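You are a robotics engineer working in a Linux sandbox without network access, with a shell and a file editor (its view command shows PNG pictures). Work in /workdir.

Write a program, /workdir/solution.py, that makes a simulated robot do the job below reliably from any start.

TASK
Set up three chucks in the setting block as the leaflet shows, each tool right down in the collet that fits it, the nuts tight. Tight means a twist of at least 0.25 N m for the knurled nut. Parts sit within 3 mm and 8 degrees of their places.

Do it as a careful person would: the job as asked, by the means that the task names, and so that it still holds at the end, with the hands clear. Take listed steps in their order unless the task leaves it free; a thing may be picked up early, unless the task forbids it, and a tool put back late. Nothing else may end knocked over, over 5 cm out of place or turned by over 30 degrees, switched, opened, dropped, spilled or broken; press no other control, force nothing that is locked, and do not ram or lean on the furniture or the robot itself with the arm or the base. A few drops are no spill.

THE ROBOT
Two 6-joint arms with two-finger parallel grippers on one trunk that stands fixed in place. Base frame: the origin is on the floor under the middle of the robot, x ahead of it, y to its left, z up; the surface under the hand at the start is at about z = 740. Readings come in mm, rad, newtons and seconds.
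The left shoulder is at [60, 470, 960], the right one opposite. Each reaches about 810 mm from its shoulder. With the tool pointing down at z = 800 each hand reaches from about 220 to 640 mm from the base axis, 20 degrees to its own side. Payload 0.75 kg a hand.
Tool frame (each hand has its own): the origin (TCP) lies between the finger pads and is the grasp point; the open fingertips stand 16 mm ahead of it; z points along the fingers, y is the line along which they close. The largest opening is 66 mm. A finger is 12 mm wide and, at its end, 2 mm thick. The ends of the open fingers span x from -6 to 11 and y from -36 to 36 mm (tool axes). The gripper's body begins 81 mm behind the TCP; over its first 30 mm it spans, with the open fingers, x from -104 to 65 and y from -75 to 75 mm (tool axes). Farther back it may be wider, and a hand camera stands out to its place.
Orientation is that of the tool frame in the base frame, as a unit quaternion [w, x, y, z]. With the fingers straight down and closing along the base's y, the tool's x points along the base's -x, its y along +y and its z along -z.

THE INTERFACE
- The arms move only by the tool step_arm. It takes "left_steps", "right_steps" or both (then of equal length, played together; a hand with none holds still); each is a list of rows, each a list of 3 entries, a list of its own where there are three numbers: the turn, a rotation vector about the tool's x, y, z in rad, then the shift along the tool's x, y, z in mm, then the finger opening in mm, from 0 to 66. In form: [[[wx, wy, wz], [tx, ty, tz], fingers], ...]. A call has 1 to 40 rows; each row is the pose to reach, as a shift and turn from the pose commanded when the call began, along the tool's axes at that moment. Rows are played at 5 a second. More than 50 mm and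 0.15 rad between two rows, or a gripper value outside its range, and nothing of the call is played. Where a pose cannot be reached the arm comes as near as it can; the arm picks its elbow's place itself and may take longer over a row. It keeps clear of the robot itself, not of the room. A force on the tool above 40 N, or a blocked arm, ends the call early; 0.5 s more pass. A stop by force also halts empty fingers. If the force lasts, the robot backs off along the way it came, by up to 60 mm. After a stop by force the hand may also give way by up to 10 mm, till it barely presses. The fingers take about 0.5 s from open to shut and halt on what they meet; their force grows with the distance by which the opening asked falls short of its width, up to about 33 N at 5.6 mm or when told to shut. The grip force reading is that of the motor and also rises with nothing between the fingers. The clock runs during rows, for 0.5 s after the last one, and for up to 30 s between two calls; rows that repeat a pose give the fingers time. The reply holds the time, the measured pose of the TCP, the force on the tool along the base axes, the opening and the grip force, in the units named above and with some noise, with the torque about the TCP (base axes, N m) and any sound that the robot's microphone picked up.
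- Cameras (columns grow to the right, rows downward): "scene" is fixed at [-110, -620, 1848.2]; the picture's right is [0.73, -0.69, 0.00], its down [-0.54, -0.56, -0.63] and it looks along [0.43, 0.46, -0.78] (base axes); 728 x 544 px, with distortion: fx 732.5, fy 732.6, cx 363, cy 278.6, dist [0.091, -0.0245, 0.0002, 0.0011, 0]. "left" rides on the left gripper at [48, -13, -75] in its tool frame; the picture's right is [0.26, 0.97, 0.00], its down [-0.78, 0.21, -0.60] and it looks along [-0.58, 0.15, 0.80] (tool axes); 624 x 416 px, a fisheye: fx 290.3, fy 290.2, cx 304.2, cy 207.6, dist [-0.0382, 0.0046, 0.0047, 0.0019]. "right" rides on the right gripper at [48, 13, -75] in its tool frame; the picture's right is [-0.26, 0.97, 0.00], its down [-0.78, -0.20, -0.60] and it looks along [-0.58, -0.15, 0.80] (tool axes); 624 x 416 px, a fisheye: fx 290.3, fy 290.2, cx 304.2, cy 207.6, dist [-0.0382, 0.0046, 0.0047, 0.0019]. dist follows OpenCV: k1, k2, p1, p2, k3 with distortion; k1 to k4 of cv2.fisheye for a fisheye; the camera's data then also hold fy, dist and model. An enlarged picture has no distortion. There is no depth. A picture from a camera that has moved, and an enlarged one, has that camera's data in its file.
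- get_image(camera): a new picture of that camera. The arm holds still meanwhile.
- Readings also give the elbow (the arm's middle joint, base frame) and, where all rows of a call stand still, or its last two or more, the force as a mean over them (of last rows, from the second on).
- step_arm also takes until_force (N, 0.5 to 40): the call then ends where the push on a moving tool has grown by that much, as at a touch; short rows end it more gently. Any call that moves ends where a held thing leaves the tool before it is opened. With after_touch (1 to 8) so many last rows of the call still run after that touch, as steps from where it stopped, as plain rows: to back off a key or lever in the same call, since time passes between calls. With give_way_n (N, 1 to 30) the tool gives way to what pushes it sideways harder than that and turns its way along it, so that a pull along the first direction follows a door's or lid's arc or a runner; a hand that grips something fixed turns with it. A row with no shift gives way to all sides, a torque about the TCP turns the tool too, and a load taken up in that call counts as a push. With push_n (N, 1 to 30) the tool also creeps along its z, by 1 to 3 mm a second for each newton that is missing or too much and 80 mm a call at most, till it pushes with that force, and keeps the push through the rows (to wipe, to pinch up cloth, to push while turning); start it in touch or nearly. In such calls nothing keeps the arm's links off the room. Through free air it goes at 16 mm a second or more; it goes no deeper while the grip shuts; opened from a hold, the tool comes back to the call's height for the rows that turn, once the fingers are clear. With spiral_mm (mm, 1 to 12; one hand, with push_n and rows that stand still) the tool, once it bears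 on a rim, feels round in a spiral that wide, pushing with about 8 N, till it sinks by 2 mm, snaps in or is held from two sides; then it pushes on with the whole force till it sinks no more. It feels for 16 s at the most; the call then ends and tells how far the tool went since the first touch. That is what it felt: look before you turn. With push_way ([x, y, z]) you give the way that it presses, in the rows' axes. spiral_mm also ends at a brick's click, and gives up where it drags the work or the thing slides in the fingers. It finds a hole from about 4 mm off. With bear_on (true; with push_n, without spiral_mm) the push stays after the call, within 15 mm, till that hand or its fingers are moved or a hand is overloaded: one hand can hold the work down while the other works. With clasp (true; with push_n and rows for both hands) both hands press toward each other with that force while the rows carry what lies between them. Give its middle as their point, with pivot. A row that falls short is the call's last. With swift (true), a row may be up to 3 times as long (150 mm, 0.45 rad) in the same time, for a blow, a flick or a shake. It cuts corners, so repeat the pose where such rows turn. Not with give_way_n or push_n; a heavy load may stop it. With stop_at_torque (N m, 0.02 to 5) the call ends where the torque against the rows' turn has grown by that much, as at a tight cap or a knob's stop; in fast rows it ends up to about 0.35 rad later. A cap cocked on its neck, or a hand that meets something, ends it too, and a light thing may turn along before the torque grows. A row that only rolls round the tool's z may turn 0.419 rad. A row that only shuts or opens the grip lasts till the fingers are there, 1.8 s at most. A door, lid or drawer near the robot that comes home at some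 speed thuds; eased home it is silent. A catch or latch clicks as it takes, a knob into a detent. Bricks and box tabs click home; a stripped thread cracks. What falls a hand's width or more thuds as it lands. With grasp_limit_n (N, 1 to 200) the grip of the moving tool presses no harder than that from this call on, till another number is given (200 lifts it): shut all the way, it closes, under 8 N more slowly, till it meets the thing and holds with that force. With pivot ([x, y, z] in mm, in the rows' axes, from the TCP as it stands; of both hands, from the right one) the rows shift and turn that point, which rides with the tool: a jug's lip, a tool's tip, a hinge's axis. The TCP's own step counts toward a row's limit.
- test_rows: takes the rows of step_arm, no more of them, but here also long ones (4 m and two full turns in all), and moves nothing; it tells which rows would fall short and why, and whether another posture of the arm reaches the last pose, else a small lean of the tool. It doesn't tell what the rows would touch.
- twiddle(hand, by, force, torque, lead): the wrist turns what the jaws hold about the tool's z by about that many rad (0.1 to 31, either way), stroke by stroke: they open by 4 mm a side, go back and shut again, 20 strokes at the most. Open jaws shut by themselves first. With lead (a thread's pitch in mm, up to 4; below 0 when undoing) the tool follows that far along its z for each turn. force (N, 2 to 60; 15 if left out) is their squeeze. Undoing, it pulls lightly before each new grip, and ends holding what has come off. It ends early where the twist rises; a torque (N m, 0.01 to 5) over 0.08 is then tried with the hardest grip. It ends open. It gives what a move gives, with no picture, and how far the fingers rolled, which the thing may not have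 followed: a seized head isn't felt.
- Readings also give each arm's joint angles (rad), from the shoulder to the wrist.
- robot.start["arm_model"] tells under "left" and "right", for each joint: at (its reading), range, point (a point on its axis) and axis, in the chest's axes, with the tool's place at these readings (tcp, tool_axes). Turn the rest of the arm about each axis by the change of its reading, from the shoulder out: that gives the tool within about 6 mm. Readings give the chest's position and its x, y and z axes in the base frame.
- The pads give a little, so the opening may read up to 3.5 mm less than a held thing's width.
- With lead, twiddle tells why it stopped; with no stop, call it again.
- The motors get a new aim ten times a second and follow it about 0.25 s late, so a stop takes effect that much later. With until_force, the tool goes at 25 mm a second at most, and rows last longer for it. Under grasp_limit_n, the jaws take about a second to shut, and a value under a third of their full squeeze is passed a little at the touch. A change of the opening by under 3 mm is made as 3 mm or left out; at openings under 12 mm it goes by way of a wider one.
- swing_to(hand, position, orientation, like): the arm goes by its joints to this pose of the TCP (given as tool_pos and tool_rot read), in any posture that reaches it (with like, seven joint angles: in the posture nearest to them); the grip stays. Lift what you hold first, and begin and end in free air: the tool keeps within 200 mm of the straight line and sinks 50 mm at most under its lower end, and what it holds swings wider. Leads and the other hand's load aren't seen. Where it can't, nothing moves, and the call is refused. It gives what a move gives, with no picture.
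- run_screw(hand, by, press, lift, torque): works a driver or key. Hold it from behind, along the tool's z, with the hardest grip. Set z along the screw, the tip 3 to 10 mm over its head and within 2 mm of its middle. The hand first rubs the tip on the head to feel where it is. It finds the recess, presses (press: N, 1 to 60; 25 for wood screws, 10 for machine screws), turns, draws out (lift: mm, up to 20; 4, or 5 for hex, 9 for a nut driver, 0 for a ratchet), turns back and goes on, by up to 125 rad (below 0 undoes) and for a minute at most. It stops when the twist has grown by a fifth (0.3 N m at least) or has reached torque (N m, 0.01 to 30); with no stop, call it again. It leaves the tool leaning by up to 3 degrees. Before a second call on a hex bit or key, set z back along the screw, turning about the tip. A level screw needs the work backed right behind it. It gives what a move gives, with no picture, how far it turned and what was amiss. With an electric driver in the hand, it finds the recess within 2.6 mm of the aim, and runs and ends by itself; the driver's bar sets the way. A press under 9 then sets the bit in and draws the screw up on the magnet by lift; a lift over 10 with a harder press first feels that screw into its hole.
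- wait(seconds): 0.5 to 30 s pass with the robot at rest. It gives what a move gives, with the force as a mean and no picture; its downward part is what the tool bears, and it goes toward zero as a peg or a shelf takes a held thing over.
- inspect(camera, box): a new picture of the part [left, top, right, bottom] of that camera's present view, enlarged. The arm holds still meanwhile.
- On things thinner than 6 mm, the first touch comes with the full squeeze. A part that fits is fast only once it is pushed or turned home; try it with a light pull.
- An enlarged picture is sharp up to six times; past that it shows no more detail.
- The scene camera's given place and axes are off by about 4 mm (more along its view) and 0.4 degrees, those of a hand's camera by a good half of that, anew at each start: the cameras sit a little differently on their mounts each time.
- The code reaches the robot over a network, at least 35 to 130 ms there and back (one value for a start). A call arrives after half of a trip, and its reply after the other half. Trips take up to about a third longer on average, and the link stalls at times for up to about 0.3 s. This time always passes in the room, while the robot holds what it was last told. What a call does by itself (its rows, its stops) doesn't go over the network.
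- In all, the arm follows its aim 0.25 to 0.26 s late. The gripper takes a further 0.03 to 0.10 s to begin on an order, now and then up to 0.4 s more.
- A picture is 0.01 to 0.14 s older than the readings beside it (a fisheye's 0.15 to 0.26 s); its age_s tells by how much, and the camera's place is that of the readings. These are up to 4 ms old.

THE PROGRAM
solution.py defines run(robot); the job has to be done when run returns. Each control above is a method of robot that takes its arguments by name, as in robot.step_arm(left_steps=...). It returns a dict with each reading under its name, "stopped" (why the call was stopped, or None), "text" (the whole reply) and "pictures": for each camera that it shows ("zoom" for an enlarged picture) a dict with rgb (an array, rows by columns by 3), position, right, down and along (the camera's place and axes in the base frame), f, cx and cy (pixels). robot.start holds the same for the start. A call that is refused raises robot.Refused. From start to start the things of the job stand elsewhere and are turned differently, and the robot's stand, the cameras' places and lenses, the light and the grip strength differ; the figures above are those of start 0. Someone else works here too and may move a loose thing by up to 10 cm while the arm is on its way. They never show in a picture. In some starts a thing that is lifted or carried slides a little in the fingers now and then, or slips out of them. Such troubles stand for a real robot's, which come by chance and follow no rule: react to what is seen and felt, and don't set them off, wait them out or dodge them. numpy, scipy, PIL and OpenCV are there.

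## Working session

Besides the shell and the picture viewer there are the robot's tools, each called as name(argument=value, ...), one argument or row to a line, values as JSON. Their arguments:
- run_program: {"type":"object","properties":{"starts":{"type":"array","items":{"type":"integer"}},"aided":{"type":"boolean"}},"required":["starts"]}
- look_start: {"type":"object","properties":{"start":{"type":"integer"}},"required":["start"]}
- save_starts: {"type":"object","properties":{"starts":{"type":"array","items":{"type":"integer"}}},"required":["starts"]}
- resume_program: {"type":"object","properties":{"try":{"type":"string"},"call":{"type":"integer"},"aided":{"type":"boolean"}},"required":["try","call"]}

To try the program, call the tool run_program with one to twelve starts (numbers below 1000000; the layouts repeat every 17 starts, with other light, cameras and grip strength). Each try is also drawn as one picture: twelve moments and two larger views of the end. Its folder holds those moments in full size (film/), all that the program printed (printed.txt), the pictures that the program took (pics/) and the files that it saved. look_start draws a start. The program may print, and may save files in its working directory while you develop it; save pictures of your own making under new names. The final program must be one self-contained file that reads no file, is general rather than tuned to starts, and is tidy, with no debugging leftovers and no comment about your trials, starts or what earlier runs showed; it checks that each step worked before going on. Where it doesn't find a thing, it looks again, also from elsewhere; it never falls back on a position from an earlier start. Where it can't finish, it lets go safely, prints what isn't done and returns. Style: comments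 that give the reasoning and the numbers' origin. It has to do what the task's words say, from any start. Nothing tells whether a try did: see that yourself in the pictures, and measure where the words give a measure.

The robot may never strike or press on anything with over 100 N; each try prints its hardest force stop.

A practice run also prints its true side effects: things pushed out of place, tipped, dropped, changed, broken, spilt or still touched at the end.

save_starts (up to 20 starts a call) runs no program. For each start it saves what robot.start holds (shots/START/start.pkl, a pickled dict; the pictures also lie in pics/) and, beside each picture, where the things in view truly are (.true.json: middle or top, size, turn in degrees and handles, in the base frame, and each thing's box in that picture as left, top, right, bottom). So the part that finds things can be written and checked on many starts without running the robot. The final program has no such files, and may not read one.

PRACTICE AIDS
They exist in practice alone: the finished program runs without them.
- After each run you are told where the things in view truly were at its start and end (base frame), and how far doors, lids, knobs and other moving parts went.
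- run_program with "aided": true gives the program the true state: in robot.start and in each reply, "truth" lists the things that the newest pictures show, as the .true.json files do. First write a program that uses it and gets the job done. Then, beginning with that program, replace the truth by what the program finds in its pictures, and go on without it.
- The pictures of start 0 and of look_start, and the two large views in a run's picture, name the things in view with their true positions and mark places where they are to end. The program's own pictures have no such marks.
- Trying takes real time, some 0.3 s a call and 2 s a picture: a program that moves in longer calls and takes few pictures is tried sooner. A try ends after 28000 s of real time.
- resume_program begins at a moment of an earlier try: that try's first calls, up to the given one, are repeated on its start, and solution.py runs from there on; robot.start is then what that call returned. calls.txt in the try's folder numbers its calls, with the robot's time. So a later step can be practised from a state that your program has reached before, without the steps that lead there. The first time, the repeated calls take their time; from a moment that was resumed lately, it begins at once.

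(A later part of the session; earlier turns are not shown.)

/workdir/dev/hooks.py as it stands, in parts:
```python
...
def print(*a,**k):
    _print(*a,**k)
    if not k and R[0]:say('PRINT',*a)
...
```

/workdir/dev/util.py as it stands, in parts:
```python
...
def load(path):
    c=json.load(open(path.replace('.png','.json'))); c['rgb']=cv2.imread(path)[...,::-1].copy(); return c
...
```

View /workdir/runs/049_start211/film.png

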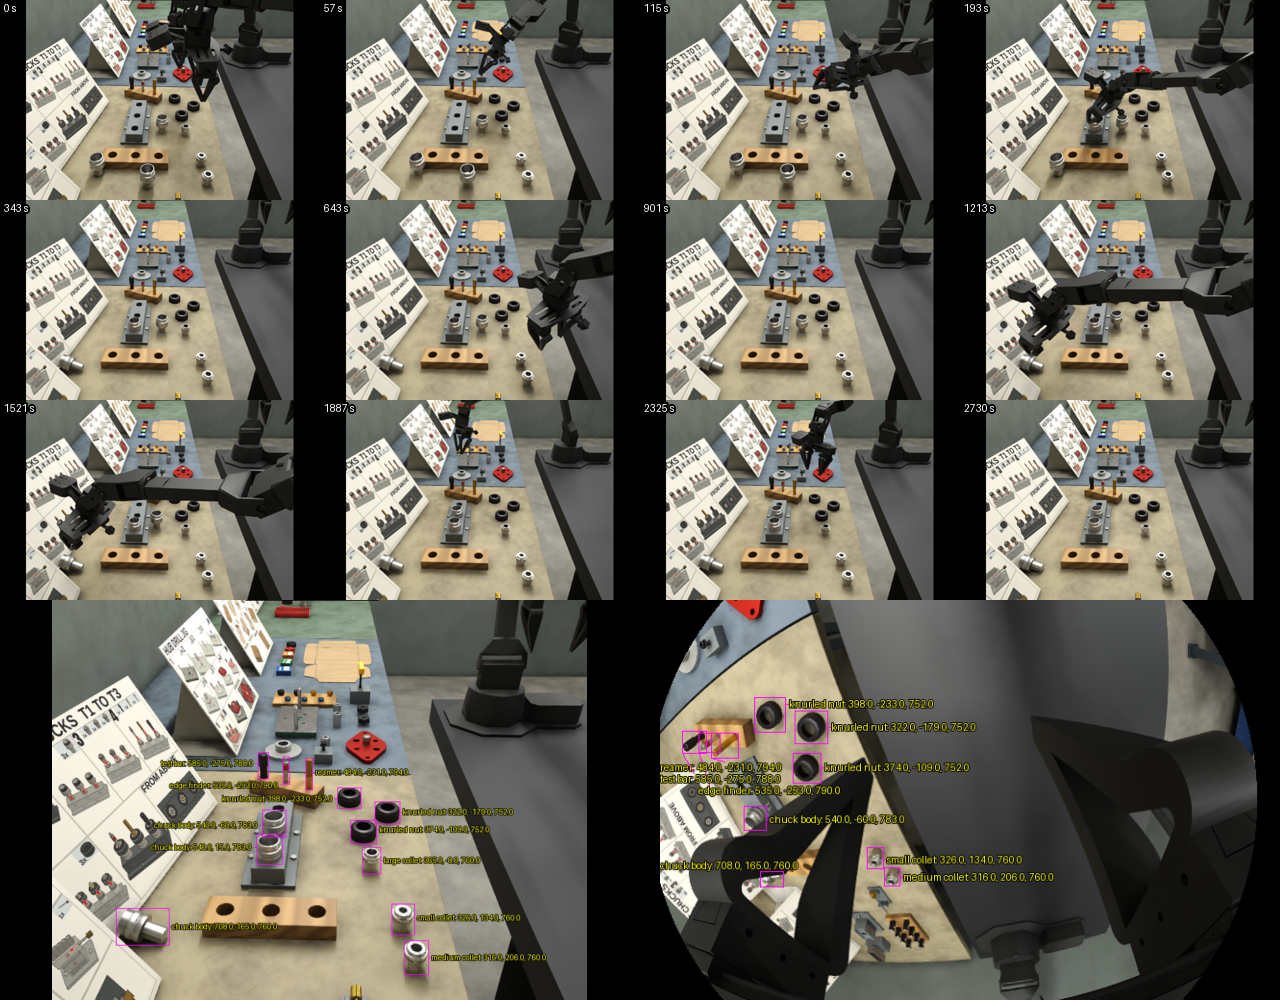

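```bash
cd /workdir && sed -n 86,98p runs/049_start211/calls.txt | cut -c1-260; cat runs/049_start211/printed.txt | head -20; cat src/c_arm.py
```

```text
86 189.5 s step_arm
87 190.7 s step_arm
88 192.4 s step_arm
89 192.5 s inspect
90 192.8 s get_image
91 194.7 s step_arm
92 197.1 s step_arm
93 198.4 s step_arm
94 198.5 s inspect
95 201.1 s step_arm
96 205.3 s step_arm
97 205.5 s inspect
98 205.6 s inspect
T2: the chuck body is not where it was
T2: the chuck body slipped out of the fingers
Giving up: no chuck body is in sight
Not done - T1: small collet, edge finder, knurled nut, tightening; T2: medium collet, reamer, knurled nut, tightening; T3: chuck body, large collet, test bar, knurled nut, tightening
# ----------------------------------------------------------------------- arm

# Link lengths and shoulders, worked out from robot.start["arm_model"].
UPPER_ARM, FOREARM, HAND = 305.85, 300.0, 199.8
UPPER_ARM_BEND = np.arctan2(300, 59.55)
SHOULDER = {"left": np.array([60.0, 470.0, 960.0]), "right": np.array([60.0, -470.0, 960.0])}
# The left arm counts some joints the other way round; the third reading is a dummy.
JOINT_SIGN = {"left": np.array([-1, 1, 1, -1, 1, -1]), "right": np.ones(6)}
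FLANGE_TO_TOOL = np.array([[0.0, 0, 1], [0, 1, 0], [-1, 0, 0]])
# The joints' ranges, less room for offsets and sag. The elbow (straight at
# 0.2) and the wrist's pitch (straight at 0) also stay off their singular places.
JOINT_LOW = np.array([-2.9, -1.7, 0.45, -2.9, 0.25, -2.9])
JOINT_HIGH = np.array([2.9, 1.17, 2.95, 2.9, 2.08, 2.9])
WIDE_OPEN = 66.0


def forward(side, q):
    """The tool's pose for joint angles q (any array of them)."""
    q = np.asarray(q, float)
    upper, fore = UPPER_ARM_BEND - q[..., 1], np.pi / 2 - q[..., 1] - q[..., 2]
    out = UPPER_ARM * np.cos(upper) + FOREARM * np.cos(fore)
    high = UPPER_ARM * np.sin(upper) + FOREARM * np.sin(fore)
    wrist = SHOULDER[side] + np.stack([out * np.cos(q[..., 0]), out * np.sin(q[..., 0]), high], -1)
    R = (spin(2, q[..., 0]) @ spin(1, -fore) @ spin(0, q[..., 3]) @ spin(1, q[..., 4])
         @ spin(0, q[..., 5]) @ FLANGE_TO_TOOL)
    return frame(R, wrist + HAND * R[..., :, 2])


def backward(side, T):
    """Joint angles (elbow up) for tool poses; out of reach, the elbow comes out straight."""
    R = T[..., :3, :3]
    w = T[..., :3, 3] - HAND * R[..., :, 2] - SHOULDER[side]
    d = length(w)
    waist, slope = np.arctan2(w[..., 1], w[..., 0]), np.arcsin(w[..., 2] / d)
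    square = UPPER_ARM ** 2 - FOREARM ** 2
    upper = slope + np.arccos(np.clip((d * d + square) / (2 * UPPER_ARM * d), -1, 1))
    fore = slope - np.arccos(np.clip((d * d - square) / (2 * FOREARM * d), -1, 1))
    M = np.swapaxes(spin(2, waist) @ spin(1, -fore), -1, -2) @ R @ FLANGE_TO_TOOL.T
    shoulder = UPPER_ARM_BEND - upper
    return np.stack([waist, shoulder, np.pi / 2 - shoulder - fore,
                     np.arctan2(M[..., 1, 0], -M[..., 2, 0]),
                     np.arccos(np.clip(M[..., 0, 0], -1, 1)),
                     np.arctan2(M[..., 0, 1], M[..., 0, 2])], -1)


def joint_room(q):
    """How far the tightest joint is inside its working range (below 0: outside)."""
    return np.minimum(q - JOINT_LOW, JOINT_HIGH - q).min(-1)


def difference(A, B):
    """Shift and turn (base axes) that lead from pose B to pose A."""
    return np.r_[A[:3, 3] - B[:3, 3], turn_of(A[:3, :3] @ B[:3, :3].T)]


def jacobian(side, q, point=(0, 0, 0)):
    """How a point given in the tool frame moves and turns with each joint."""
    T = forward(side, q + np.vstack([np.zeros(6), 1e-5 * np.eye(6)])) @ frame(p=point)
    D = T[1:, :3, :3] @ T[0, :3, :3].T
    return np.vstack([(T[1:, :3, 3] - T[0, :3, 3]).T, D[:, 2, 1], D[:, 0, 2], D[:, 1, 0]]) / 1e-5


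def limbs(side, q):
    """Balls (x, y, z, radius) that cover an arm from its foot to its fingertips."""
    upper = UPPER_ARM_BEND - q[1]
    elbow = SHOULDER[side] + UPPER_ARM * spin(2, q[0]) @ (np.cos(upper), 0, np.sin(upper))
    hand = apply(forward(side, q), [(0, 0, -HAND), (0, 0, -100), (0, 0, 16)])
    balls = np.c_[np.vstack([SHOULDER[side] - 130 * UP, SHOULDER[side], elbow, hand]), [100, 65, 65, 65, 120, 60]]
    return np.concatenate([np.linspace(a, b, 8) for a, b in zip(balls, balls[1:])])


def stated_camera(data):
    u, _, v = np.linalg.svd(np.array([data["right"], data["down"], data["along"]], float).T)
    return frame(u @ v, data["position"])


class Arm:
    """One arm, steered by its joints.

    The readings differ from the truth by a fixed offset in each joint and by the
    camera's seat (self.error, found by calibrate). The joints also come to rest
    off their aim, by sag and by friction that trails the last movement. That lag
    is learned from every free move and added to the aim beforehand.
    """

    # Lag of each joint in mrad, per unit of: constant, own weight's lever (m), load's
    # moment (N m), direction, direction times moment. From the readings at rest.
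    LAG = np.array([[0, 0, 25, -5, 0], [-3, 48, 7, -11, -2], [0, 32, 6, -6, -1],
                    [0, 9, 40, -4, 0], [0, 10, 22, -3, 0], [0, 0, 40, -5, 0]]) * 1e-3
    LAG_DOUBT = np.array([[1, 0, 0, 1, 0], [4, 8, 2, 3, 1], [4, 10, 2, 3, 1],
                          [2, 5, 10, 2, 0], [2, 5, 5, 2, 0], [2, 0, 0, 2, 0]]) * 1e-3
    LAG_SCATTER = np.array([1.2, 3, 5, 3, 4.5, 3]) * 1e-3

    def __init__(self, robot, side):
        self.robot, self.side = robot, side
        self.error = np.zeros(12)
        self.lag = self.LAG.copy()
        self.lag_doubt = np.array([np.diag(d ** 2) for d in self.LAG_DOUBT])
        self.direction, self.moved = np.zeros(6), np.zeros(6, bool)
        self.opening = WIDE_OPEN
        self.held = self.hold = None
        self.aim_known = True
        self.take(robot.start)
        self.aim = self.read - self.expected_lag(self.read, self.direction)
        self.seat = inverse(forward(side, self.read)) @ stated_camera(robot.start["pictures"][side])
        self.eye = Camera(robot, self)
        self.parking = parking_joints(side, np.array(robot.start["pictures"]["scene"]["position"]))

    def take(self, reply):
        """Keep a reply's readings. Pose and joints are each rounded; together they are finer."""
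        side = self.side
        w, x, y, z = reply[side + "_tool_rot"]
        pose = frame(Rotation.from_quat([x, y, z, w]).as_matrix(), reply[side + "_tool_pos"])
        joints = np.array(reply[side + "_joint angles"])[[0, 1, 3, 4, 5, 6]] * JOINT_SIGN[side]
        self.read = self.joints_at(pose, joints, turn_doubt=6e-4, joint_doubt=6e-4)
        self.gap = reply[side + "_finger_gap"]
        self.squeeze = reply[side + "_finger_force"]  # dev
        self.reply = reply

    def order(self, control, **arguments):
        try:
            self.take(control(**arguments))
        except self.robot.Refused as refusal:
            raise Trouble("the %s arm refused: %s" % (self.side, refusal)) from None

    def joints_at(self, pose, guess, turn_doubt, joint_doubt):
        weight = 1 / np.repeat([0.06, turn_doubt], 3)
        J = jacobian(self.side, guess) * weight[:, None]
        miss = difference(pose, forward(self.side, guess)) * weight
        return guess + np.linalg.solve(J.T @ J + np.eye(6) / joint_doubt ** 2, J.T @ miss)

    @property
    def joints(self):
        return self.read + self.error[:6]

    @property
    def pose(self):
        return forward(self.side, self.joints)

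    def camera(self, read, error=None):
        error = self.error if error is None else error
        return forward(self.side, read + error[:6]) @ self.seat @ motion(error[6:], np.zeros(3))

    def lag_terms(self, q, direction, push=0.0):
        """Pushing down on something acts on the joints like a load that pulls up."""
        at = self.held.in_hand[:3, 3] if self.held else np.zeros(3)
        weight = self.held.shape.weight if self.held else 0.0
        lever = -jacobian(self.side, q, (0, 0, -HAND))[2] / 1000
        load = -jacobian(self.side, q, at)[2] / 1000
        lever[3:] = load[3:]
        return np.stack([np.ones(6), lever, (weight - push) * load, direction, direction * weight * np.abs(load)], 1)

    def expected_lag(self, q, direction, push=0.0):
        return (self.lag * self.lag_terms(q, direction, push)).sum(1)

    def learn_lag(self):
        """To be called after a move that nothing has hindered."""
        terms = self.lag_terms(self.read, self.direction)
        for j in np.flatnonzero(self.moved & self.aim_known):
            P, h = self.lag_doubt[j], terms[j]
            spread = h @ P @ h + self.LAG_SCATTER[j] ** 2
            surprise = self.read[j] - self.aim[j] - self.lag[j] @ h
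            if surprise ** 2 < 16 * spread:
                self.lag[j] += P @ h / spread * surprise
                P -= np.outer(P @ h, P @ h) / spread
                P[[0, 3], [0, 3]] += (self.LAG_SCATTER[j] * np.array([0.15, 0.07])) ** 2

    def play(self, aims, opening=None, **options):
        """Send joint aims as rows. Tells whether they ended at a torque stop; other stops are trouble."""
        if opening is not None:
            self.opening = float(np.clip(opening, 0, WIDE_OPEN))
        aims = self.within_row_limits(aims)
        for first in range(0, len(aims), 40):
            part = aims[first:first + 40]
            steps = inverse(forward(self.side, self.aim)) @ forward(self.side, part)
            rows = [[turn_of(T[:3, :3]).tolist(), T[:3, 3].tolist(), self.opening] for T in steps]
            self.order(self.robot.step_arm, **{self.side + "_steps": rows}, **options)
            self.aim = part[-1]
            if self.check_reply():
                return True
        return False

    def check_reply(self):
        stopped, part = self.reply["stopped"], self.held
        # The thinnest place of any part is 6 mm, and the pads give by up to 3.5. A part that
        # slides is at most 10 mm thinner; a nut that slips leaves the fingers on its tool.
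        slipped = part is not None and self.gap < max(2.5, self.hold.width - 14)
        if slipped:
            part.pose, part.in_hand, part.lost, self.held = self.held_pose, None, True, None
        # Rows that fall short are not called a stop, but they too leave the aim unknown.
        short = "out of reach" in self.reply["text"]
        if stopped or short:
            self.direction, self.aim_known = np.zeros(6), False
            self.aim = self.read - self.expected_lag(self.read, self.direction)
        if slipped:
            raise Trouble("the %s slipped out of the fingers" % part.shape.name)
        if stopped and "torque" not in stopped:
            raise Trouble("the %s arm %s" % (self.side, stopped))
        if short:
            raise Shortfall("the %s arm can go no farther" % self.side)
        return bool(stopped)

    def within_row_limits(self, aims):
        rows, last = [], self.aim
        for aim in aims:
            step = difference(forward(self.side, aim), forward(self.side, last))
            n = 1 + int(max(length(step[:3]) / 45, length(step[3:]) / 0.135))
            rows += [last + (aim - last) * (k + 1) / n for k in range(n)]
            last = aim
        return np.array(rows)

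    def follow(self, path, opening=None, free=True, rest=1, push=0.0, **options):
        """Go through true joint angles, one a row, and rest for some rows at the last."""
        aims, last, travel = [], self.joints, np.zeros(6)
        for q in path:
            # A joint counts as reversed once it has to go back by 1.5 mrad.
            moves = np.abs(q - last) > 1.5e-3
            way = np.where(moves, np.sign(q - last), self.direction)
            travel = np.where(way == self.direction, travel, 0) + np.where(moves, np.abs(q - last), 0)
            self.direction, last = way, np.where(moves, q, last)
            aims.append(q - self.error[:6] - self.expected_lag(q, way, push))
        stopped = self.play(aims + aims[-1:] * rest, opening, **options)
        self.moved = travel > 3e-3
        if free:
            self.learn_lag()
        return stopped

    def swing(self, q):
        """Go to true joint angles by swing_to, which also makes the aim known again."""
        self.direction = np.sign(q - self.joints)
        aim = q - self.error[:6] - self.expected_lag(q, self.direction)
        T = forward(self.side, aim)
        x, y, z, w = Rotation.from_matrix(T[:3, :3]).as_quat()
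        like = np.insert(aim * JOINT_SIGN[self.side], 2, 0.0)
        self.order(self.robot.swing_to, hand=self.side, position=T[:3, 3].tolist(),
                   orientation=[w, x, y, z], like=like.tolist())
        self.aim, self.aim_known = aim, True
        self.check_reply()

    def grip(self, opening, rows=2, **options):
        return self.play([self.aim] * rows, opening, **options)

    def relax(self):
        """Aim at where the arm is, so that it leans on nothing."""
        self.direction = np.zeros(6)
        self.follow([self.joints], free=False)

    @property
    def held_pose(self):
        return self.pose @ self.held.in_hand

    def holding_at(self, pose):
        """The tool pose that puts the held part at a pose."""
        return pose @ inverse(self.held.in_hand)

    def line(self, goal, start=None, step=4.0):
        """Joint angles along a straight line of the tool."""
        start = self.pose if start is None else start
        way = difference(goal, start)
        n = 1 + int(max(length(way[:3]) / step, length(way[3:]) / (step / 250)))
        poses = [motion(way * (k + 1) / n, start[:3, 3]) @ start for k in range(n)]
        return backward(self.side, np.array(poses))

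    def glide(self, path, speed=150.0, **options):
        """Follow a path of joint angles at a speed (mm/s), easing in and out."""
        path = np.vstack([self.joints, path])
        T = forward(self.side, path)
        # A joint's turn counts like a shift at the hand's length.
        steps = np.maximum(length(np.diff(T[:, :3, 3], axis=0)),
                           np.abs(np.diff(path, axis=0)).max(1) * HAND) + 1e-9
        along = np.r_[0, np.cumsum(steps)]
        n = 2 + int(along[-1] / (speed / 5))
        rates = np.minimum(np.minimum(np.arange(n) + 1, np.arange(n)[::-1] + 0.4), 2.5)
        marks = np.cumsum(rates) / rates.sum() * along[-1]
        return self.follow(np.stack([np.interp(marks, along, q) for q in path.T], 1), **options)

    def reach(self, goal, within):
        """Glide to a pose in a straight line. One miss may be chance; one that recurs is aimed off."""
        off = np.zeros(3)
        for attempt in range(6):
            self.glide(self.line(shifted(goal, off)), speed=60)
            miss = goal[:3, 3] - self.pose[:3, 3]
            say("  reach", miss)
            if length(miss) < within * (1 + attempt / 6):
                return
            if length(miss) > 14:
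                break
            off += 0.6 * miss * (attempt > 0)
        raise Trouble("the %s hand is held up %.0f mm short" % (self.side, length(miss)))

    def rise(self, height, speed=80.0):
        """Straight up, as far as the joints allow; they have some room beyond their working range."""
        path = self.line(shifted(self.pose, height * UP))
        path = path[np.minimum.accumulate(joint_room(path)) > -0.15]
        try:
            if len(path):
                self.glide(path, speed)
        except Shortfall:
            pass

    def leave(self):
        """Up to a height of 920, where the hand and what it holds are clear of the tallest chuck."""
        if self.pose[2, 3] < 900:
            self.rise(920 - self.pose[2, 3])
```

```bash
cd /workdir && cat src/f_plan.py src/i_work.py
```

```text
# ------------------------------------------------------------------ planning

CASE_POINTS = Gripper.case_points()
# Stands in for things not yet seen: the whole bench, up to above the tallest tool.
ANYTHING = Thing(Slab("anything", 2000, 2000, 115), standing(500, 0))


class Bench:
    """All that the hand has to keep clear of."""

    FAR = 28.0            # clearances beyond this are all the same
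    STAND = (186, 830)    # front and top of the beam that carries the arms, as test_rows draws them

    def __init__(self, things, clutter=None):
        self.things, self.clutter = list(things), clutter

    def besides(self, *things):
        return [t for t in self.things if t not in things]

    def distance(self, P, without=()):
        found = np.minimum(np.minimum(P[:, 2] - TABLE, self.FAR), (P[:, [0, 2]] - self.STAND).max(1))
        if self.clutter:
            found = np.minimum(found, self.clutter.distance(P))
        things = [t for t in self.things if t not in without and t.in_hand is None and not t.lost]
        low = np.flatnonzero(P[:, 2] < TABLE + 150 + self.FAR)
        Q = P[low]
        for thing in things:
            reach = np.hypot(thing.shape.radius, thing.shape.height / 2) + self.FAR
            near = low[((Q - thing.middle) ** 2).sum(1) < reach ** 2]
            found[near] = np.minimum(found[near], thing.distance(P[near]))
        return found

    def clearance(self, poses, points, without=()):
        """For each pose, the least distance of some points in its frame from anything."""
        found = [np.zeros(0)]
        for first in range(0, len(poses), 200):
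            T = poses[first:first + 200]
            P = points @ np.swapaxes(T[:, :3, :3], 1, 2) + T[:, None, :3, 3]
            found.append(self.distance(P.reshape(-1, 3), without).reshape(len(T), -1).min(1))
        return np.concatenate(found)

    def hand_clearance(self, poses, opening, without=()):
        # The case is less well known than the fingers, and thin things can poke between its points.
        return np.minimum(self.clearance(poses, Gripper(opening).finger_points(), without),
                          self.clearance(poses, CASE_POINTS, without) - 4)

    def awkwardness(self, side, tools, opening, rise, without=()):
        """A cost for working at each of the tool poses and rising from it; infinite where it can't be done."""
        room = np.min([joint_room(backward(side, shifted(tools, up * UP))) for up in (0, rise / 2, rise)], 0)
        clear = np.zeros(room.shape)
        # Heights are known better than places, and the fingertips work close above things.
        clear[room > 0] = self.hand_clearance(shifted(tools[room > 0], 4 * UP), opening, without)
        # The straighter the elbow and the flatter the hand, the more the hand scatters and yields.
        straight = np.maximum(1.3 - backward(side, tools)[..., 2], 0)
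        cost = (3 * np.maximum(1 - room / 0.25, 0) ** 2 + 5 * np.maximum(1 - clear / 10, 0) ** 2
                + 1.5 * straight ** 2 + 0.3 * (np.arccos(-tools[..., 2, 2].clip(-1, 1)) / (30 * DEG) - 0.8) ** 2)
        return np.where(clear > 3, cost, np.inf)

    def route(self, arm, goal, opening=None):
        """Legs of joint angles to the goal: up by the shoulder as far as needed, across, down."""
        start, held = arm.joints, arm.held
        lifts = np.array([0, 0.04, 0.08, 0.14, 0.22, 0.32, 0.45, 0.6])
        best, roomiest = None, 0.4
        for up, down in sorted(((a, b) for a in lifts for b in lifts), key=sum):
            corners = [start, start - [0, up, 0, 0, 0, 0], goal - [0, down, 0, 0, 0, 0], goal]
            legs = [np.linspace(a, b, 2 + int(np.abs(b - a).max() / 0.02))
                    for a, b in zip(corners, corners[1:]) if np.any(a != b)]
            poses = forward(arm.side, np.concatenate(legs))
            room = self.hand_clearance(poses, opening or arm.gap)
            if held:
                room = np.minimum(room, self.clearance(poses, apply(held.in_hand, held.shape.points)))
            # Near its ends a route may be as tight as they are. On the way the arm trails by up
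            # to 12 mm, and a part may also slide down in the fingers.
            way = np.r_[0, np.cumsum(length(np.diff(poses[:, :3, 3], axis=0)))]
            wanted = np.minimum(room[0] + 0.2 * way, room[-1] + 0.2 * (way[-1] - way)) - 1.5
            wanted = np.minimum(wanted, 23 if held else 15)
            share = 1 + ((room - wanted) / np.maximum(wanted, 5)).min()
            if share >= 1:
                return legs
            if share > roomiest + 0.02:
                best, roomiest = legs, share
        return best

    def travel(self, arm, goal, opening=None):
        if not arm.aim_known:
            arm.swing(arm.joints)
        legs = self.route(arm, goal, opening)
        if legs is None:
            raise Trouble("no free way for the %s arm" % arm.side)
        for leg in legs:
            arm.glide(leg, speed=150 if arm.held else 220, opening=opening)


def parking_joints(side, eye):
    """Above the stand, out of the other arm's way, and hiding as little of the bench from an eye as may be."""
    spots, found = Survey.spots(20.0).reshape(-1, 1, 3), []
    for waist in np.array([90, 105]) * DEG * (-1 if side == "left" else 1):
        for out, up in ((250, 120), (250, -10), (190, -10)):
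            q = backward(side, frame(hand_axes(waist, 0), SHOULDER[side] + spin(2, waist) @ (out, 0, up)))
            balls = limbs(side, q)
            found.append(((length(np.cross(balls[:, :3] - spots, unit(eye - spots))) < balls[:, 3]).any(1).sum(), q))
    return min(found, key=lambda f: f[0])[1]


class Hold:
    """How a shape is gripped: the point z of its axis lies ahead of the TCP, between the pads.

    Heading and tilt of a grasp count in the part's frame; with a roll of a quarter turn the
    pads lie on its ends. rise: how far the hand lifts. spare: how much wider it opens.
    """

    HEADINGS = np.arange(0, 360, 5) * DEG

    def __init__(self, z, ahead, width, rise=40.0, tilts=(0, 70), roll=0.0, spare=16.0):
        self.z, self.ahead, self.width, self.rise, self.roll = z, ahead, width, rise, roll
        self.opening = min(width + spare, WIDE_OPEN)
        self.tilts = np.arange(tilts[0], tilts[1] + 1, 5) * DEG
        self.grasps = self.grasp(*np.meshgrid(self.HEADINGS, self.tilts))

    def grasp(self, heading, tilt):
        """The tool's pose in the part's frame. The pads' middle is 2.5 mm off the tool's z."""
        return frame(hand_axes(heading, tilt) @ spin(2, self.roll), (0, 0, self.z)) @ frame(p=(-2.5, 0, -self.ahead))

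    def slide(self, part):
        """How far a held part is from where this hold should have it."""
        return length(apply(part.in_hand, self.z * UP) - (2.5, 0, self.ahead))


# The heights keep the fingertips some 3 mm above the bench, the block or the collet.
HOLDS = {BODY: Hold(49, 4, 42), NUT: Hold(12.5, 9, 50),
         TOOLS[0]: Hold(68, 4, 13, 48), TOOLS[1]: Hold(72, 4, 14, 48), TOOLS[2]: Hold(70, 4, 20, 48)}
HOLDS.update({shape: Hold(32, 9, 32) for shape in COLLETS})
# The thinner a lying part, the nearer to the fingertips it has to be taken. Past the
# steepest tilts, the hand camera would meet the bench when the part is laid down.
LYING_HOLDS = {BODY: Hold(46, 8, 42, tilts=(20, 130)), NUT: Hold(12.5, 9, 50, tilts=(20, 145)),
               TOOLS[0]: Hold(67, 13, 13, tilts=(30, 130)), TOOLS[1]: Hold(67, 13, 14, tilts=(30, 130)),
               TOOLS[2]: Hold(68, 11, 20, tilts=(30, 130))}
LYING_HOLDS.update({shape: Hold(31, 10, 32, tilts=(20, 130)) for shape in COLLETS})
# One that stands on its head has to be laid down too, so it is taken as high up as its collar allows.
HEAD_HOLDS = {**LYING_HOLDS, BODY: Hold(37, 8, 42, tilts=(110, 130))}
HEAD_HOLDS.update({shape: Hold(28, 10, 32, tilts=(110, 135)) for shape in COLLETS})
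# Heights and widths at which a part can be taken for want of room, just to get it into the open.
WAISTS = {BODY: [(8, 25), (18, 25), (37, 42), (46, 42), (61, 37.6)], NUT: [(12.5, 50)],
          TOOLS[0]: [(z, 10) for z in (8, 20, 32, 44)] + [(62, 13), (74, 13)],
          TOOLS[1]: [(z, 13) for z in (8, 20, 32, 44)] + [(60, 14), (74, 14), (88, 14)],
          TOOLS[2]: [(z, 16) for z in (8, 20, 32, 44)] + [(62, 20), (76, 20)]}
WAISTS.update({shape: [(8, 27), (19, 30), (31, 32)] for shape in COLLETS})


def makeshift_holds(shape):
    """Narrowly opened, from any side and also askew, each with a cost; a short part can be taken by its ends."""
    ahead = LYING_HOLDS[shape].ahead
    # The farther from its middle and the more askew a part is held, the likelier it is to swing.
    holds = [(abs(z - shape.height / 2) / 15 + abs(skew) / 8,
              Hold(z, max(ahead, 19.5 - width / 2), width, 40, (0, 180), skew * DEG, 9 + abs(skew) / 3))
             for z, width in WAISTS[shape] for skew in range(-45, 46, 15)]
    return holds + [(0, Hold(shape.height / 2, ahead, shape.height, 40, (90, 90), roll * DEG, 9))
                    for roll in (-90, 90) if shape.height < 50]

# How a part goes into its place.
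#   height: of its foot above the socket's floor, once it is there
#   short:  it is let go this far above that; below 0 it is aimed deeper, to be sure that it bears
#   depth:  how far above that aim it meets the rim
#   safe:   within this of the aim it is so far in that it can't topple
#   push:   the most that it is pushed with (N); from about 11 N on it would slide in the fingers
#   slack:  how far above its height it may be measured afterwards
Seat = namedtuple("Seat", "height short depth safe push slack")
# A collet's last 6 mm are left to its weight: the fingers would meet the body's rim.
SEATS = [Seat(0, 0, 31, 22, 6, 2.5), Seat(40, 6, 20, 13, 6, 3.5), Seat(40, 0, 40, 24, 6, 2.2),
         Seat(61.5, -4, 10.5, 7, 4, 2.2)]
ON_BENCH, IN_TOOL_BLOCK = Seat(0, -5, 14, 17, 2, 0), Seat(0, -2, 30, 20, 5, 0)
# A part that is held far from its middle may have swung down by most of its length.
BY_FEEL = Seat(0, -5, 70, 80, 3.5, 0)


class Handling(Workplace):
    """Picks parts up, carries them and puts them into their places."""

    DETOUR = 8.0          # the cost of setting a part down for another grasp
    TRIAL_TURNS = (0, 0, 2.5, 0, -2.5, 5, -5, 0, 0)

    def goal_costs(self, arm, part, hold, goal, rise):
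        """The cost of each grasp at the goal, where round parts may be turned at will and a body by half turns."""
        if hold is not HOLDS[part.shape] and part.shape not in TOOLS:
            # It has to be stood on the bench first, which a flatter hand's camera would meet.
            return np.where(hold.tilts > 55 * DEG, np.inf, 0.0)[:, None]
        cost = 1.5 * self.bench.awkwardness(arm.side, goal @ hold.grasps, hold.opening, rise, [part])
        if part.yaw_known:
            return np.minimum(cost, np.roll(cost, len(hold.HEADINGS) // 2, 1))
        return cost.min(1, keepdims=True)

    def best_grasp(self, part, hold, goal=None, rise=0.0):
        """The cost, the arm and the grasp that suit both the part's place and its goal, if it has one."""
        found, tools = [], part.pose @ hold.grasps
        for arm in self.arms:
            cost = self.bench.awkwardness(arm.side, tools, hold.opening, hold.rise)
            if goal is not None:
                # A grasp that doesn't suit the goal still serves to set the part down elsewhere.
                cost += np.minimum(self.goal_costs(arm, part, hold, goal, rise), self.DETOUR)
            for miss in self.misses:
                # After a miss, come from another side: the camera then has another view.
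                alike = (tools[..., :3, :3] * miss[:3, :3]).sum((-1, -2)) > 2.8
                cost += 3 * (alike & (length(tools[..., :3, 3] - miss[:3, 3]) < 30))
            found.append((cost.min(), arm, hold.grasps.reshape(-1, 4, 4)[cost.argmin()]))
        return min(found, key=lambda f: f[0])

    def hover(self, part, hold, goal, rise):
        """Bring an open hand over the part and see just where it is; returns the arm and the tool's pose to grip at."""
        for _ in range(3):
            cost, arm, grasp = self.best_grasp(part, hold, goal, rise)
            say("grasp", part.shape.name, part.middle, arm.side, "cost %.1f tilt %.0f" % (cost, np.arccos(-grasp[2, 2]) / DEG), hold.z, hold.roll)
            if not np.isfinite(cost):
                raise Cramped("no hand can take the %s where it is" % part.shape.name)
            planned, known = part.pose, part.yaw_known
            self.park(but=arm)
            self.bench.travel(arm, backward(arm.side, shifted(planned @ grasp, hold.rise * UP)), hold.opening)
            picture = self.locate(arm, part, 12)
            if picture is None:
                part.lost = True
                self.misses.append(planned @ grasp)
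                raise Trouble("the %s is not where it was" % part.shape.name)
            if part.shape in COLLETS and part.upright:
                self.check_bore(picture, part)
            # A body's flats show only from near by, and they may call for another grasp.
            pose = part.pose if part.yaw_known else turned_like(part.pose, planned)
            if part.yaw_known <= known and length(difference(pose, planned)[3:]) < 0.2:
                return arm, pose @ grasp
        raise Trouble("the %s looks different from each side" % part.shape.name)

    def check_bore(self, picture, collet):
        bore = bore_of(picture, collet)
        say("bore", bore, collet.shape.bore, unit(picture.eye - collet.middle)[2])
        others = [t for shape in COLLETS for t in self.spares(shape) if t is not collet]
        for other in others:
            if abs(bore - other.shape.bore) < 0.5:
                collet.shape, other.shape = other.shape, collet.shape
                raise Trouble("this is the " + collet.shape.name)

    def grab(self, part, hold, goal=None, rise=0.0):
        """Shut a hand on a part, with a grasp that suits its goal; returns the arm."""
        arm, tool = self.hover(part, hold, goal, rise)
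        # It counts as a miss until the part is up.
        self.misses.append(tool)
        if length((tool - arm.pose)[:2, 3]) > 4:
            arm.glide(arm.line(shifted(tool, hold.rise * UP)), speed=60)
        arm.glide(arm.line(tool), speed=60)
        before = part.middle
        self.locate(arm, part, 3)
        tool = shifted(tool, part.middle - before)
        if length((tool - arm.pose)[:3, 3]) > 2.5:
            arm.reach(tool, 2.5)
        arm.grip(0)
        say("gap", arm.gap, arm.squeeze)
        # The pads give by up to 3.5 mm. A makeshift hold may be on a shank's flats, or askew.
        if not (arm.gap > hold.width / 2 if goal is None else -4.5 < arm.gap - hold.width < 2):
            part.lost = True
            raise Trouble("the fingers did not close on the " + part.shape.name)
        part.in_hand, part.home, arm.held, arm.hold = inverse(arm.pose) @ part.pose, part.pose, part, hold
        return arm

    def pick(self, part, goal, rise):
        """Take a part and lift it, and see that it has come along; returns the arm."""
        hold = (HOLDS if part.upright else LYING_HOLDS if lean_of(part.pose) < 150 * DEG else HEAD_HOLDS)[part.shape]
        arm = self.grab(part, hold, goal, rise)
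        self.look_in_hand(arm, fresh=True)
        part.home = part.pose
        arm.rise(rise - 20 if self.on_block(part) else hold.rise)
        if self.look_in_hand(arm) is None or hold.slide(part) > 10:
            raise Trouble("the %s has slid in the fingers" % part.shape.name)
        self.misses.pop()
        return arm

    def dislodge(self, part):
        """Take a cramped part by any hold that there is room for, and bring it into the open."""
        _, hold = min(makeshift_holds(part.shape), key=lambda h: h[0] + self.best_grasp(part, h[1])[0])
        self.put_aside(self.grab(part, hold))

    def put_aside(self, arm):
        """Leave the held part on a free spot, leaning as it does."""
        part, hold = arm.held, arm.hold
        part.pose = arm.held_pose
        grounded = shifted(part.pose, -np.r_[part.middle[:2], part.points[:, 2].min()])
        spots = np.reshape(self.free_spots(part.shape.height / 2 + 30, [arm]), (-1, 1, 3))
        poses = frame(spin(2, Hold.HEADINGS), spots + np.zeros((len(Hold.HEADINGS), 3))).reshape(-1, 4, 4) @ grounded
        cost = self.bench.awkwardness(arm.side, arm.holding_at(poses), hold.opening, BY_FEEL.depth + 30)
        if not np.isfinite(cost).any():
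            raise Trouble("no free spot for the " + part.shape.name)
        arm.leave()
        part.home = poses[cost.argmin()]
        say("aside", hold.z, hold.roll, cost.min(), part.home[:3, 3])
        self.set_down(arm, part.home, BY_FEEL)

    def best_turn(self, arm, goal, rise):
        """The cost of the goal for the held part, and the goal turned about its axis as suits the hand."""
        part = arm.held
        goals = goal @ frame(spin(2, np.array([0, np.pi]) if part.shape is BODY else Hold.HEADINGS))
        cost = self.bench.awkwardness(arm.side, arm.holding_at(goals), HOLDS[part.shape].opening, rise)
        return cost.min(), goals[cost.argmin()]

    def free_spots(self, radius, arms):
        """A few bare spots on the bench, apart from each other, that suit the arms."""
        spots = np.c_[grid(320, 20, np.eye(2)) + (400, 0), np.full(1024, TABLE)]
        # The bench reaches at least as far forward as anything has stood on it.
        front = min(thing.middle[0] for thing in self.first_things)
        spots = spots[(spots[:, 0] > max(270, front + 15)) & (spots[:, 0] < 500)]
        disc = grid(radius, 9)[length(grid(radius, 9)) < radius + 3]
        spots = spots[self.bench.clearance(frame(p=spots + 10 * UP), disc) > 5]
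        # Both hands are most at ease some 480 mm from their shoulders.
        order = sum((length((spots - SHOULDER[arm.side])[:, :2]) - 480) ** 2 for arm in arms)
        found = []
        while len(found) < 6 and np.isfinite(order).any():
            found.append(spots[order.argmin()])
            order[length(spots - found[-1]) < 55] = np.inf
        return found

    def relay(self, arm, goal, rise):
        """Set the held part on a free spot from which a better grasp leads to the goal."""
        part, bench = arm.held, self.bench
        hold, lying = HOLDS[part.shape], LYING_HOLDS[part.shape]
        there = {a: self.goal_costs(a, part, hold, goal, rise) for a in self.arms}
        taker, found = min(self.arms, key=lambda a: there[a].min()), []
        for spot in self.free_spots(max(45, part.shape.height / 2 + 10), (arm, taker)):
            poses = frame(spin(2, Hold.HEADINGS), spot)
            if part.shape not in TOOLS:
                tools = poses[0] @ hold.grasps
                here = {a: bench.awkwardness(a.side, tools, hold.opening, hold.rise) for a in self.arms}
                cost = bench.awkwardness(arm.side, arm.holding_at(poses), hold.opening, hold.rise) + [
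                    min((np.roll(here[a], -k, 1) + there[a]).min() for a in self.arms) for k in range(len(poses))]
                found.append((cost.min(), poses[cost.argmin()]))
            if lean_of(part.home) > 30 * DEG:
                # If this grasp can't stand it up, lay it down, the pads upright, turned as suits the next one.
                poses = poses @ part.shape.lying
                tools = poses[:, None] @ lying.grasps[:, 0]
                onward = np.min([bench.awkwardness(a.side, tools, lying.opening, lying.rise)
                                 + self.goal_costs(a, part, lying, goal, rise).T for a in self.arms], (0, 2))
                roll = np.arctan2(part.in_hand[1, 0], part.in_hand[1, 1])
                poses = np.concatenate([poses @ frame(spin(2, roll + a)) for a in (0, np.pi)])
                cost = (bench.awkwardness(arm.side, arm.holding_at(poses), hold.opening, hold.rise)
                        + 15 + np.tile(np.minimum(onward, 15), 2))
                found.append((cost.min(), poses[cost.argmin()]))
        cost, pose = min(found, key=lambda f: f[0], default=(np.inf, None))
        if not np.isfinite(cost):
            raise Trouble("no free spot to regrip the " + part.shape.name)
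        say("relay", cost, pose[:3, 3], yaw_of(pose) / DEG, lean_of(pose) / DEG)
        self.set_down(arm, pose, ON_BENCH)

    def set_down(self, arm, pose, seat):
        part = arm.held
        self.insert(arm, pose, seat, [])
        part.pose = shifted(pose, (part.pose - pose)[:3, 3] * [1, 1, 0])

    def clear_height(self, goal, seat, onto):
        """How far above its aim a part's foot is clear of all that it goes into or over."""
        tops = [t.pose[2, 3] + t.shape.height - goal[2, 3] for t in onto]
        return max([seat.depth] + tops)

    def insert(self, arm, pose, seat, onto):
        """Put the held part at a pose and let go. onto: the things there, to aim by."""
        part, goal = arm.held, shifted(pose, seat.short * UP)
        clear, aim, blocked = self.clear_height(goal, seat, onto), goal, 0

        def look(*also):
            picture = self.look_in_hand(arm, *also)
            # The hand's way was planned for the turn that the part seemed to have.
            if length(difference(arm.held_pose, goal)[3:]) > 40 * DEG:
                raise Trouble("the %s sits otherwise in the fingers than it seemed to" % part.shape.name)
            return picture

        miss = difference(arm.held_pose, goal)
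        if length(miss[:2]) > 8 or length(miss[3:]) > 0.2:
            self.bench.travel(arm, backward(arm.side, arm.holding_at(shifted(goal, (clear + 30) * UP))))
            look()
        # A nut stops for a look above the tool, and again above the thread.
        heights = ([clear + 9] if clear > seat.depth + 10 else []) + [seat.depth + 9] * 8
        for tries, height in enumerate(heights):
            if tries or onto or arm.held_pose[2, 3] - goal[2, 3] > height:
                arm.glide(arm.line(arm.holding_at(shifted(aim, height * UP))), speed=30 if height < clear else 50)
            if onto:
                if tries == 3:
                    # It has bounced off the rim three times, so a body's flats may have been misread.
                    part.yaw_known, part.flats = False, 0.0
                picture = look(apply(goal, round_edges(24, seat.depth, 4)[:, 0]))
                if picture is None:
                    raise Trouble("the %s is not seen in the fingers" % part.shape.name)
                aim = self.align(picture, onto, goal[:3, 3]) @ goal
                # The flats have under 2 degrees of play, so after a miss they are tried to either side.
                aim = aim @ frame(spin(2, (part.shape is BODY) * self.TRIAL_TURNS[tries] * DEG))
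            if height > seat.depth + 10:
                continue
            left = self.lower(arm, aim, seat)
            if left < seat.safe:
                self.let_go(arm)
                return
            blocked += left > seat.depth + 12
            if blocked == 2:
                break
            if onto and 2 < abs(seat.depth - left) < 12:
                # It stands on the rim, which tells what the picture could not: how far off it is.
                sight = arm.held_pose[:3, 3] - arm.eye.aimed().eye
                part.in_hand = inverse(arm.pose) @ shifted(arm.held_pose, sight * (seat.depth - left) / sight[2])
        raise Trouble("the %s does not go in" % part.shape.name)

    def lower(self, arm, goal, seat):
        """Lower the held part in short steps, pushing harder where it is held up; returns how far it stays above."""
        push, lowest, stalls = 0.0, np.inf, 0
        while True:
            left = arm.held_pose[2, 3] - goal[2, 3]
            say("  lower", difference(arm.held_pose, goal) * [1, 1, 1, 57, 57, 57], push, arm.reply[arm.side + "_wrist_force"])
            if left < lowest - 1:
                push, lowest, stalls = min(max(push - 2, 0), 2), left, 0
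            else:
                # Above the rim it is most likely the joints' friction; 0.5 N aims about 1 mm deeper.
                push, stalls = push + (1.5 if left < seat.depth + 3 else 0.5), stalls + 1
            if left < 0.7 or push > seat.push or stalls > 7:
                return left
            step = arm.holding_at(shifted(goal, (left - 3) * UP))
            arm.follow([backward(arm.side, step)], free=False, push=push)
            if length((arm.pose - step)[:2, 3]) > 15:
                raise Trouble("the %s arm does not follow" % arm.side)
            if seat.depth + 3 < arm.held_pose[2, 3] - goal[2, 3] < left - 1.5:
                arm.learn_lag()

    def let_go(self, arm):
        """Ease off first: a hand that opens under load lurches down."""
        part = arm.held
        arm.relax()
        part.pose, part.in_hand, arm.held = arm.held_pose, None, None
        arm.grip(arm.hold.opening)
        arm.rise(HOLDS[part.shape].rise)

    def put_in(self, part, pose, seat, onto):
        """Fetch a part and put it at a pose on the block; returns the arm, which waits above it."""
        goal = shifted(pose, seat.short * UP)
        rise = self.clear_height(goal, seat, onto) + 30
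        for regrips in range(4):
            upright = part.upright
            arm = self.pick(part, goal, rise)
            cost, turned = self.best_turn(arm, goal, rise)
            say("turn cost", cost)
            # A tool can't be stood on the bench; any other part that lay is stood up first.
            if cost < (15 if part.shape in TOOLS else 0 if not upright else 10 if regrips else 4):
                self.insert(arm, shifted(turned, -seat.short * UP), seat, onto)
                return arm
            self.relay(arm, goal, rise)
        raise Trouble("no grasp brings the %s to the block" % part.shape.name)

    def withdraw(self):
        """After trouble: put back what is held, and take the hands up out of the work."""
        for arm in self.arms:
            for attempt in range(5):
                try:
                    if arm.held and attempt > 1:
                        self.put_aside(arm)
                    self.back_out(arm)
                    break
                except Trouble as trouble:
                    print(trouble)

    def back_out(self, arm):
        part = arm.held
        if not part and arm.opening == 0 and arm.gap > 2.5:
            arm.grip(arm.gap + 10)
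        if not (part and length((arm.held_pose - part.home)[:2, 3]) < 8):
            arm.leave()
        if part:
            raised = lean_of(part.home) < 30 * DEG and part.shape in TOOLS
            self.set_down(arm, part.home, IN_TOOL_BLOCK if raised else ON_BENCH)
```

```bash
cd /workdir && python3 - <<'E'
import pickle
L=pickle.load(open('runs/049_start211/log.pkl','rb'))
print(type(L), len(L))
for i in range(86,97):
    e=L[i]
    print(i, type(e), (list(e.keys()) if isinstance(e,dict) else [type(x) for x in e]))
E
```

```text
<class 'dict'> 2Traceback (most recent call last):
  File "<stdin>", line 5, in <module>
KeyError: 86
```

```bash
cd /workdir && cat dev/hooks.py 2>/dev/null | head -120; ls dev; python3 - <<'E'
import pickle
L=pickle.load(open('runs/049_start211/log.pkl','rb'))
print(L.keys())
for k,v in L.items(): print(k,type(v), len(v))
E
```

```text
# ---- dev hooks
import pickle, time, io, base64, zlib, traceback
np.set_printoptions(precision=2,suppress=True,linewidth=200)
_OUT=[None];_T0=time.time()
class Counted:
    def __init__(s,r,n=0):s._r=r;s.n=n;s.start=r.start;s.Refused=r.Refused;s.clock=0;s.truth=r.start.get('truth')
    def __getattr__(s,k):
        f=getattr(s._r,k)
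        def g(**kw):
            s.n+=1;x=f(**kw);s.clock=x.get('clock',s.clock);s.truth=x.get('truth',s.truth);return x
        return g
R=[None]
def say(*a):
    if _OUT[0] is None:_OUT[0]=open('out.txt','w')
    print('[%d %.0f]'%(R[0].n,R[0].clock) if R[0] else '',*a,file=_OUT[0],flush=True)
def _consts():
    d={s.name:s for s in [BODY,NUT,BLOCK,TOOL_BLOCK,CHUCK_BLOCK]+COLLETS+TOOLS};return d
class _P(pickle.Pickler):
    def persistent_id(s,o):
        if isinstance(o,Counted):return 'robot'
        if isinstance(o,(Lathe,Slab)) and _consts().get(o.name) is o:return o.name
        if isinstance(o,np.ndarray) and o.size>100000:return 'big'
        if isinstance(o,type) and globals().get(o.__name__) is o and o.__module__==Arm.__module__:return 'cls:'+o.__name__
        return None
    def reducer_override(s,o):
        if type(o).__module__==Arm.__module__ and not isinstance(o,type) and hasattr(o,'__dict__') and not callable(o):
            return object.__new__,(type(o),),o.__dict__
        return NotImplemented
class _U(pickle.Unpickler):
    def persistent_load(s,k):
        return R[0] if k=='robot' else None if k=='big' else globals()[k[4:]] if k.startswith('cls:') else _consts()[k]
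def checkpoint(job,name):
    b=io.BytesIO();_P(b).dump((R[0].n if R[0] else 0,job));open('cp_%s.pkl'%name,'wb').write(b.getvalue());say('checkpoint',name)
def restore(data):
    n,job=_U(io.BytesIO(data)).load()
    if R[0]:R[0].n=n
    return job
def sketch(pic,fits,name,s=1):
    im=cv2.resize((255*(pic.rgb/255.)**.8).astype(np.uint8),None,fx=s,fy=s,interpolation=cv2.INTER_CUBIC)
    for f in fits:
        if not f.seen:continue
        E=apply(f.move@inverse(f.last_move),f.edges[0])
        for u,g in zip(pic.project(E),f.found):
            if np.abs(u).max()<3000:cv2.polylines(im,[(((u[1:4]+.5)*s-.5)*16).astype(np.int32)],False,(0,255,0) if g else (255,0,0),1,cv2.LINE_AA,4)
    cv2.imwrite('s%03d_%s.jpg'%(R[0].n if R[0] else 0,name),im[...,::-1])
_imp=Fit.improve
def _improve(s,*a):
    s.last_move=s.move;return _imp(s,*a)
Fit.improve=_improve
LOG=[];PICS=[]
_play=Arm.play
def _play2(s,aims,opening=None,**o):
    r0=s.read.copy()
    try:return _play(s,aims,opening,**o)
    finally:_log(s,r0,aims)
def _log(s,r0,aims):
    x=s.reply['stopped']
    if x or s.reply.get('sound'):say('!!',x,s.reply.get('sound'))
    LOG.append(dict(n=R[0].n,t=R[0].clock,side=s.side,aim=s.aim.copy(),read=s.read.copy(),r0=r0,dir=s.direction.copy(),F=np.array(s.reply[s.side+'_wrist_force']),T=np.array(s.reply[s.side+'_ft_torque']),sq=s.squeeze,gap=s.gap,w=s.held.shape.weight if s.held else 0,stop=x,err=s.error.copy(),rows=len(aims),lag=s.expected_lag(s.read,s.direction),tag=TAG[0]))
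TAG=['']
Arm.play=_play2
_dev=Camera.develop
def _dev2(s,data):
    p=_dev(s,data)
    if R[0]:
        J=JOB[0];th=[(t.shape.name,t.pose if t.in_hand is None else [a for a in J.arms if a.held is t][0].pose@t.in_hand,t.in_hand is not None) for t in J.bench.things] if J and hasattr(J,'bench') else []
        PICS.append(dict(n=R[0].n,cam=s.name,pose=p.pose.copy(),tool=s.arm.pose if s.arm else None,gap=s.arm.gap if s.arm else 0,things=th,key=(round(data['cx'],1),round(data['cy'],1),int(data['rgb'][::16,::16].sum())),tag=TAG[0]))
    return p
Camera.develop=_dev2
JOB=[None]
_print=print
def print(*a,**k):
    _print(*a,**k)
    if not k and R[0]:say('PRINT',*a)
_init=Job.__init__
def _init2(s,r):_init(s,r);JOB[0]=s
Job.__init__=_init2
_run=run
def tr(*names):
    T=R[0].truth
    if not T:return
    T=T['things'] if isinstance(T,dict) else T
    return [(t['name'][:9],t['centre'],t['yaw'],t.get('tilt')) for t in T if any(n in t['name'] for n in names)]
def run(robot):
    R[0]=robot=Counted(robot)
    try:
        if 'main' in globals():
            JOB[0]=job=restore(CP) if CP else Job(robot);main(job)
        else:_run(robot)
    except Exception:say(traceback.format_exc())
    finally:pickle.dump(dict(log=LOG,pics=PICS),open('log.pkl','wb'));say('real',time.time()-_T0)
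P.py
S.py
build.py
bundle.py
cal1.py
cal2.py
cal3.py
chk.py
ed.py
ev.sh
hooks.py
hyst.py
lay.py
lg.py
lib0.py
lint.py
mont.py
mos.py
ms.py
plot.py
prof.py
sag.py
t70.py
t70b.py
t72.py
t72b.py
tcam.py
tcr.py
tfall.py
tin.py
tleaf.py
tnu.py
tnu2.py
tnu3.py
tnu4.py
trel.py
tsur.py
util.py
vis0.py
x1.py
x10.py
x11.py
x12.py
x13.py
x14.py
x2.py
x3.py
x30.py
x31.py
x32.py
x33.py
x34.py
x35.py
x4.py
x5.py
x6.py
x7.py
x8.py
x9.py
xlib.py
dict_keys(['log', 'pics'])
log <class 'list'> 478
pics <class 'list'> 323
```

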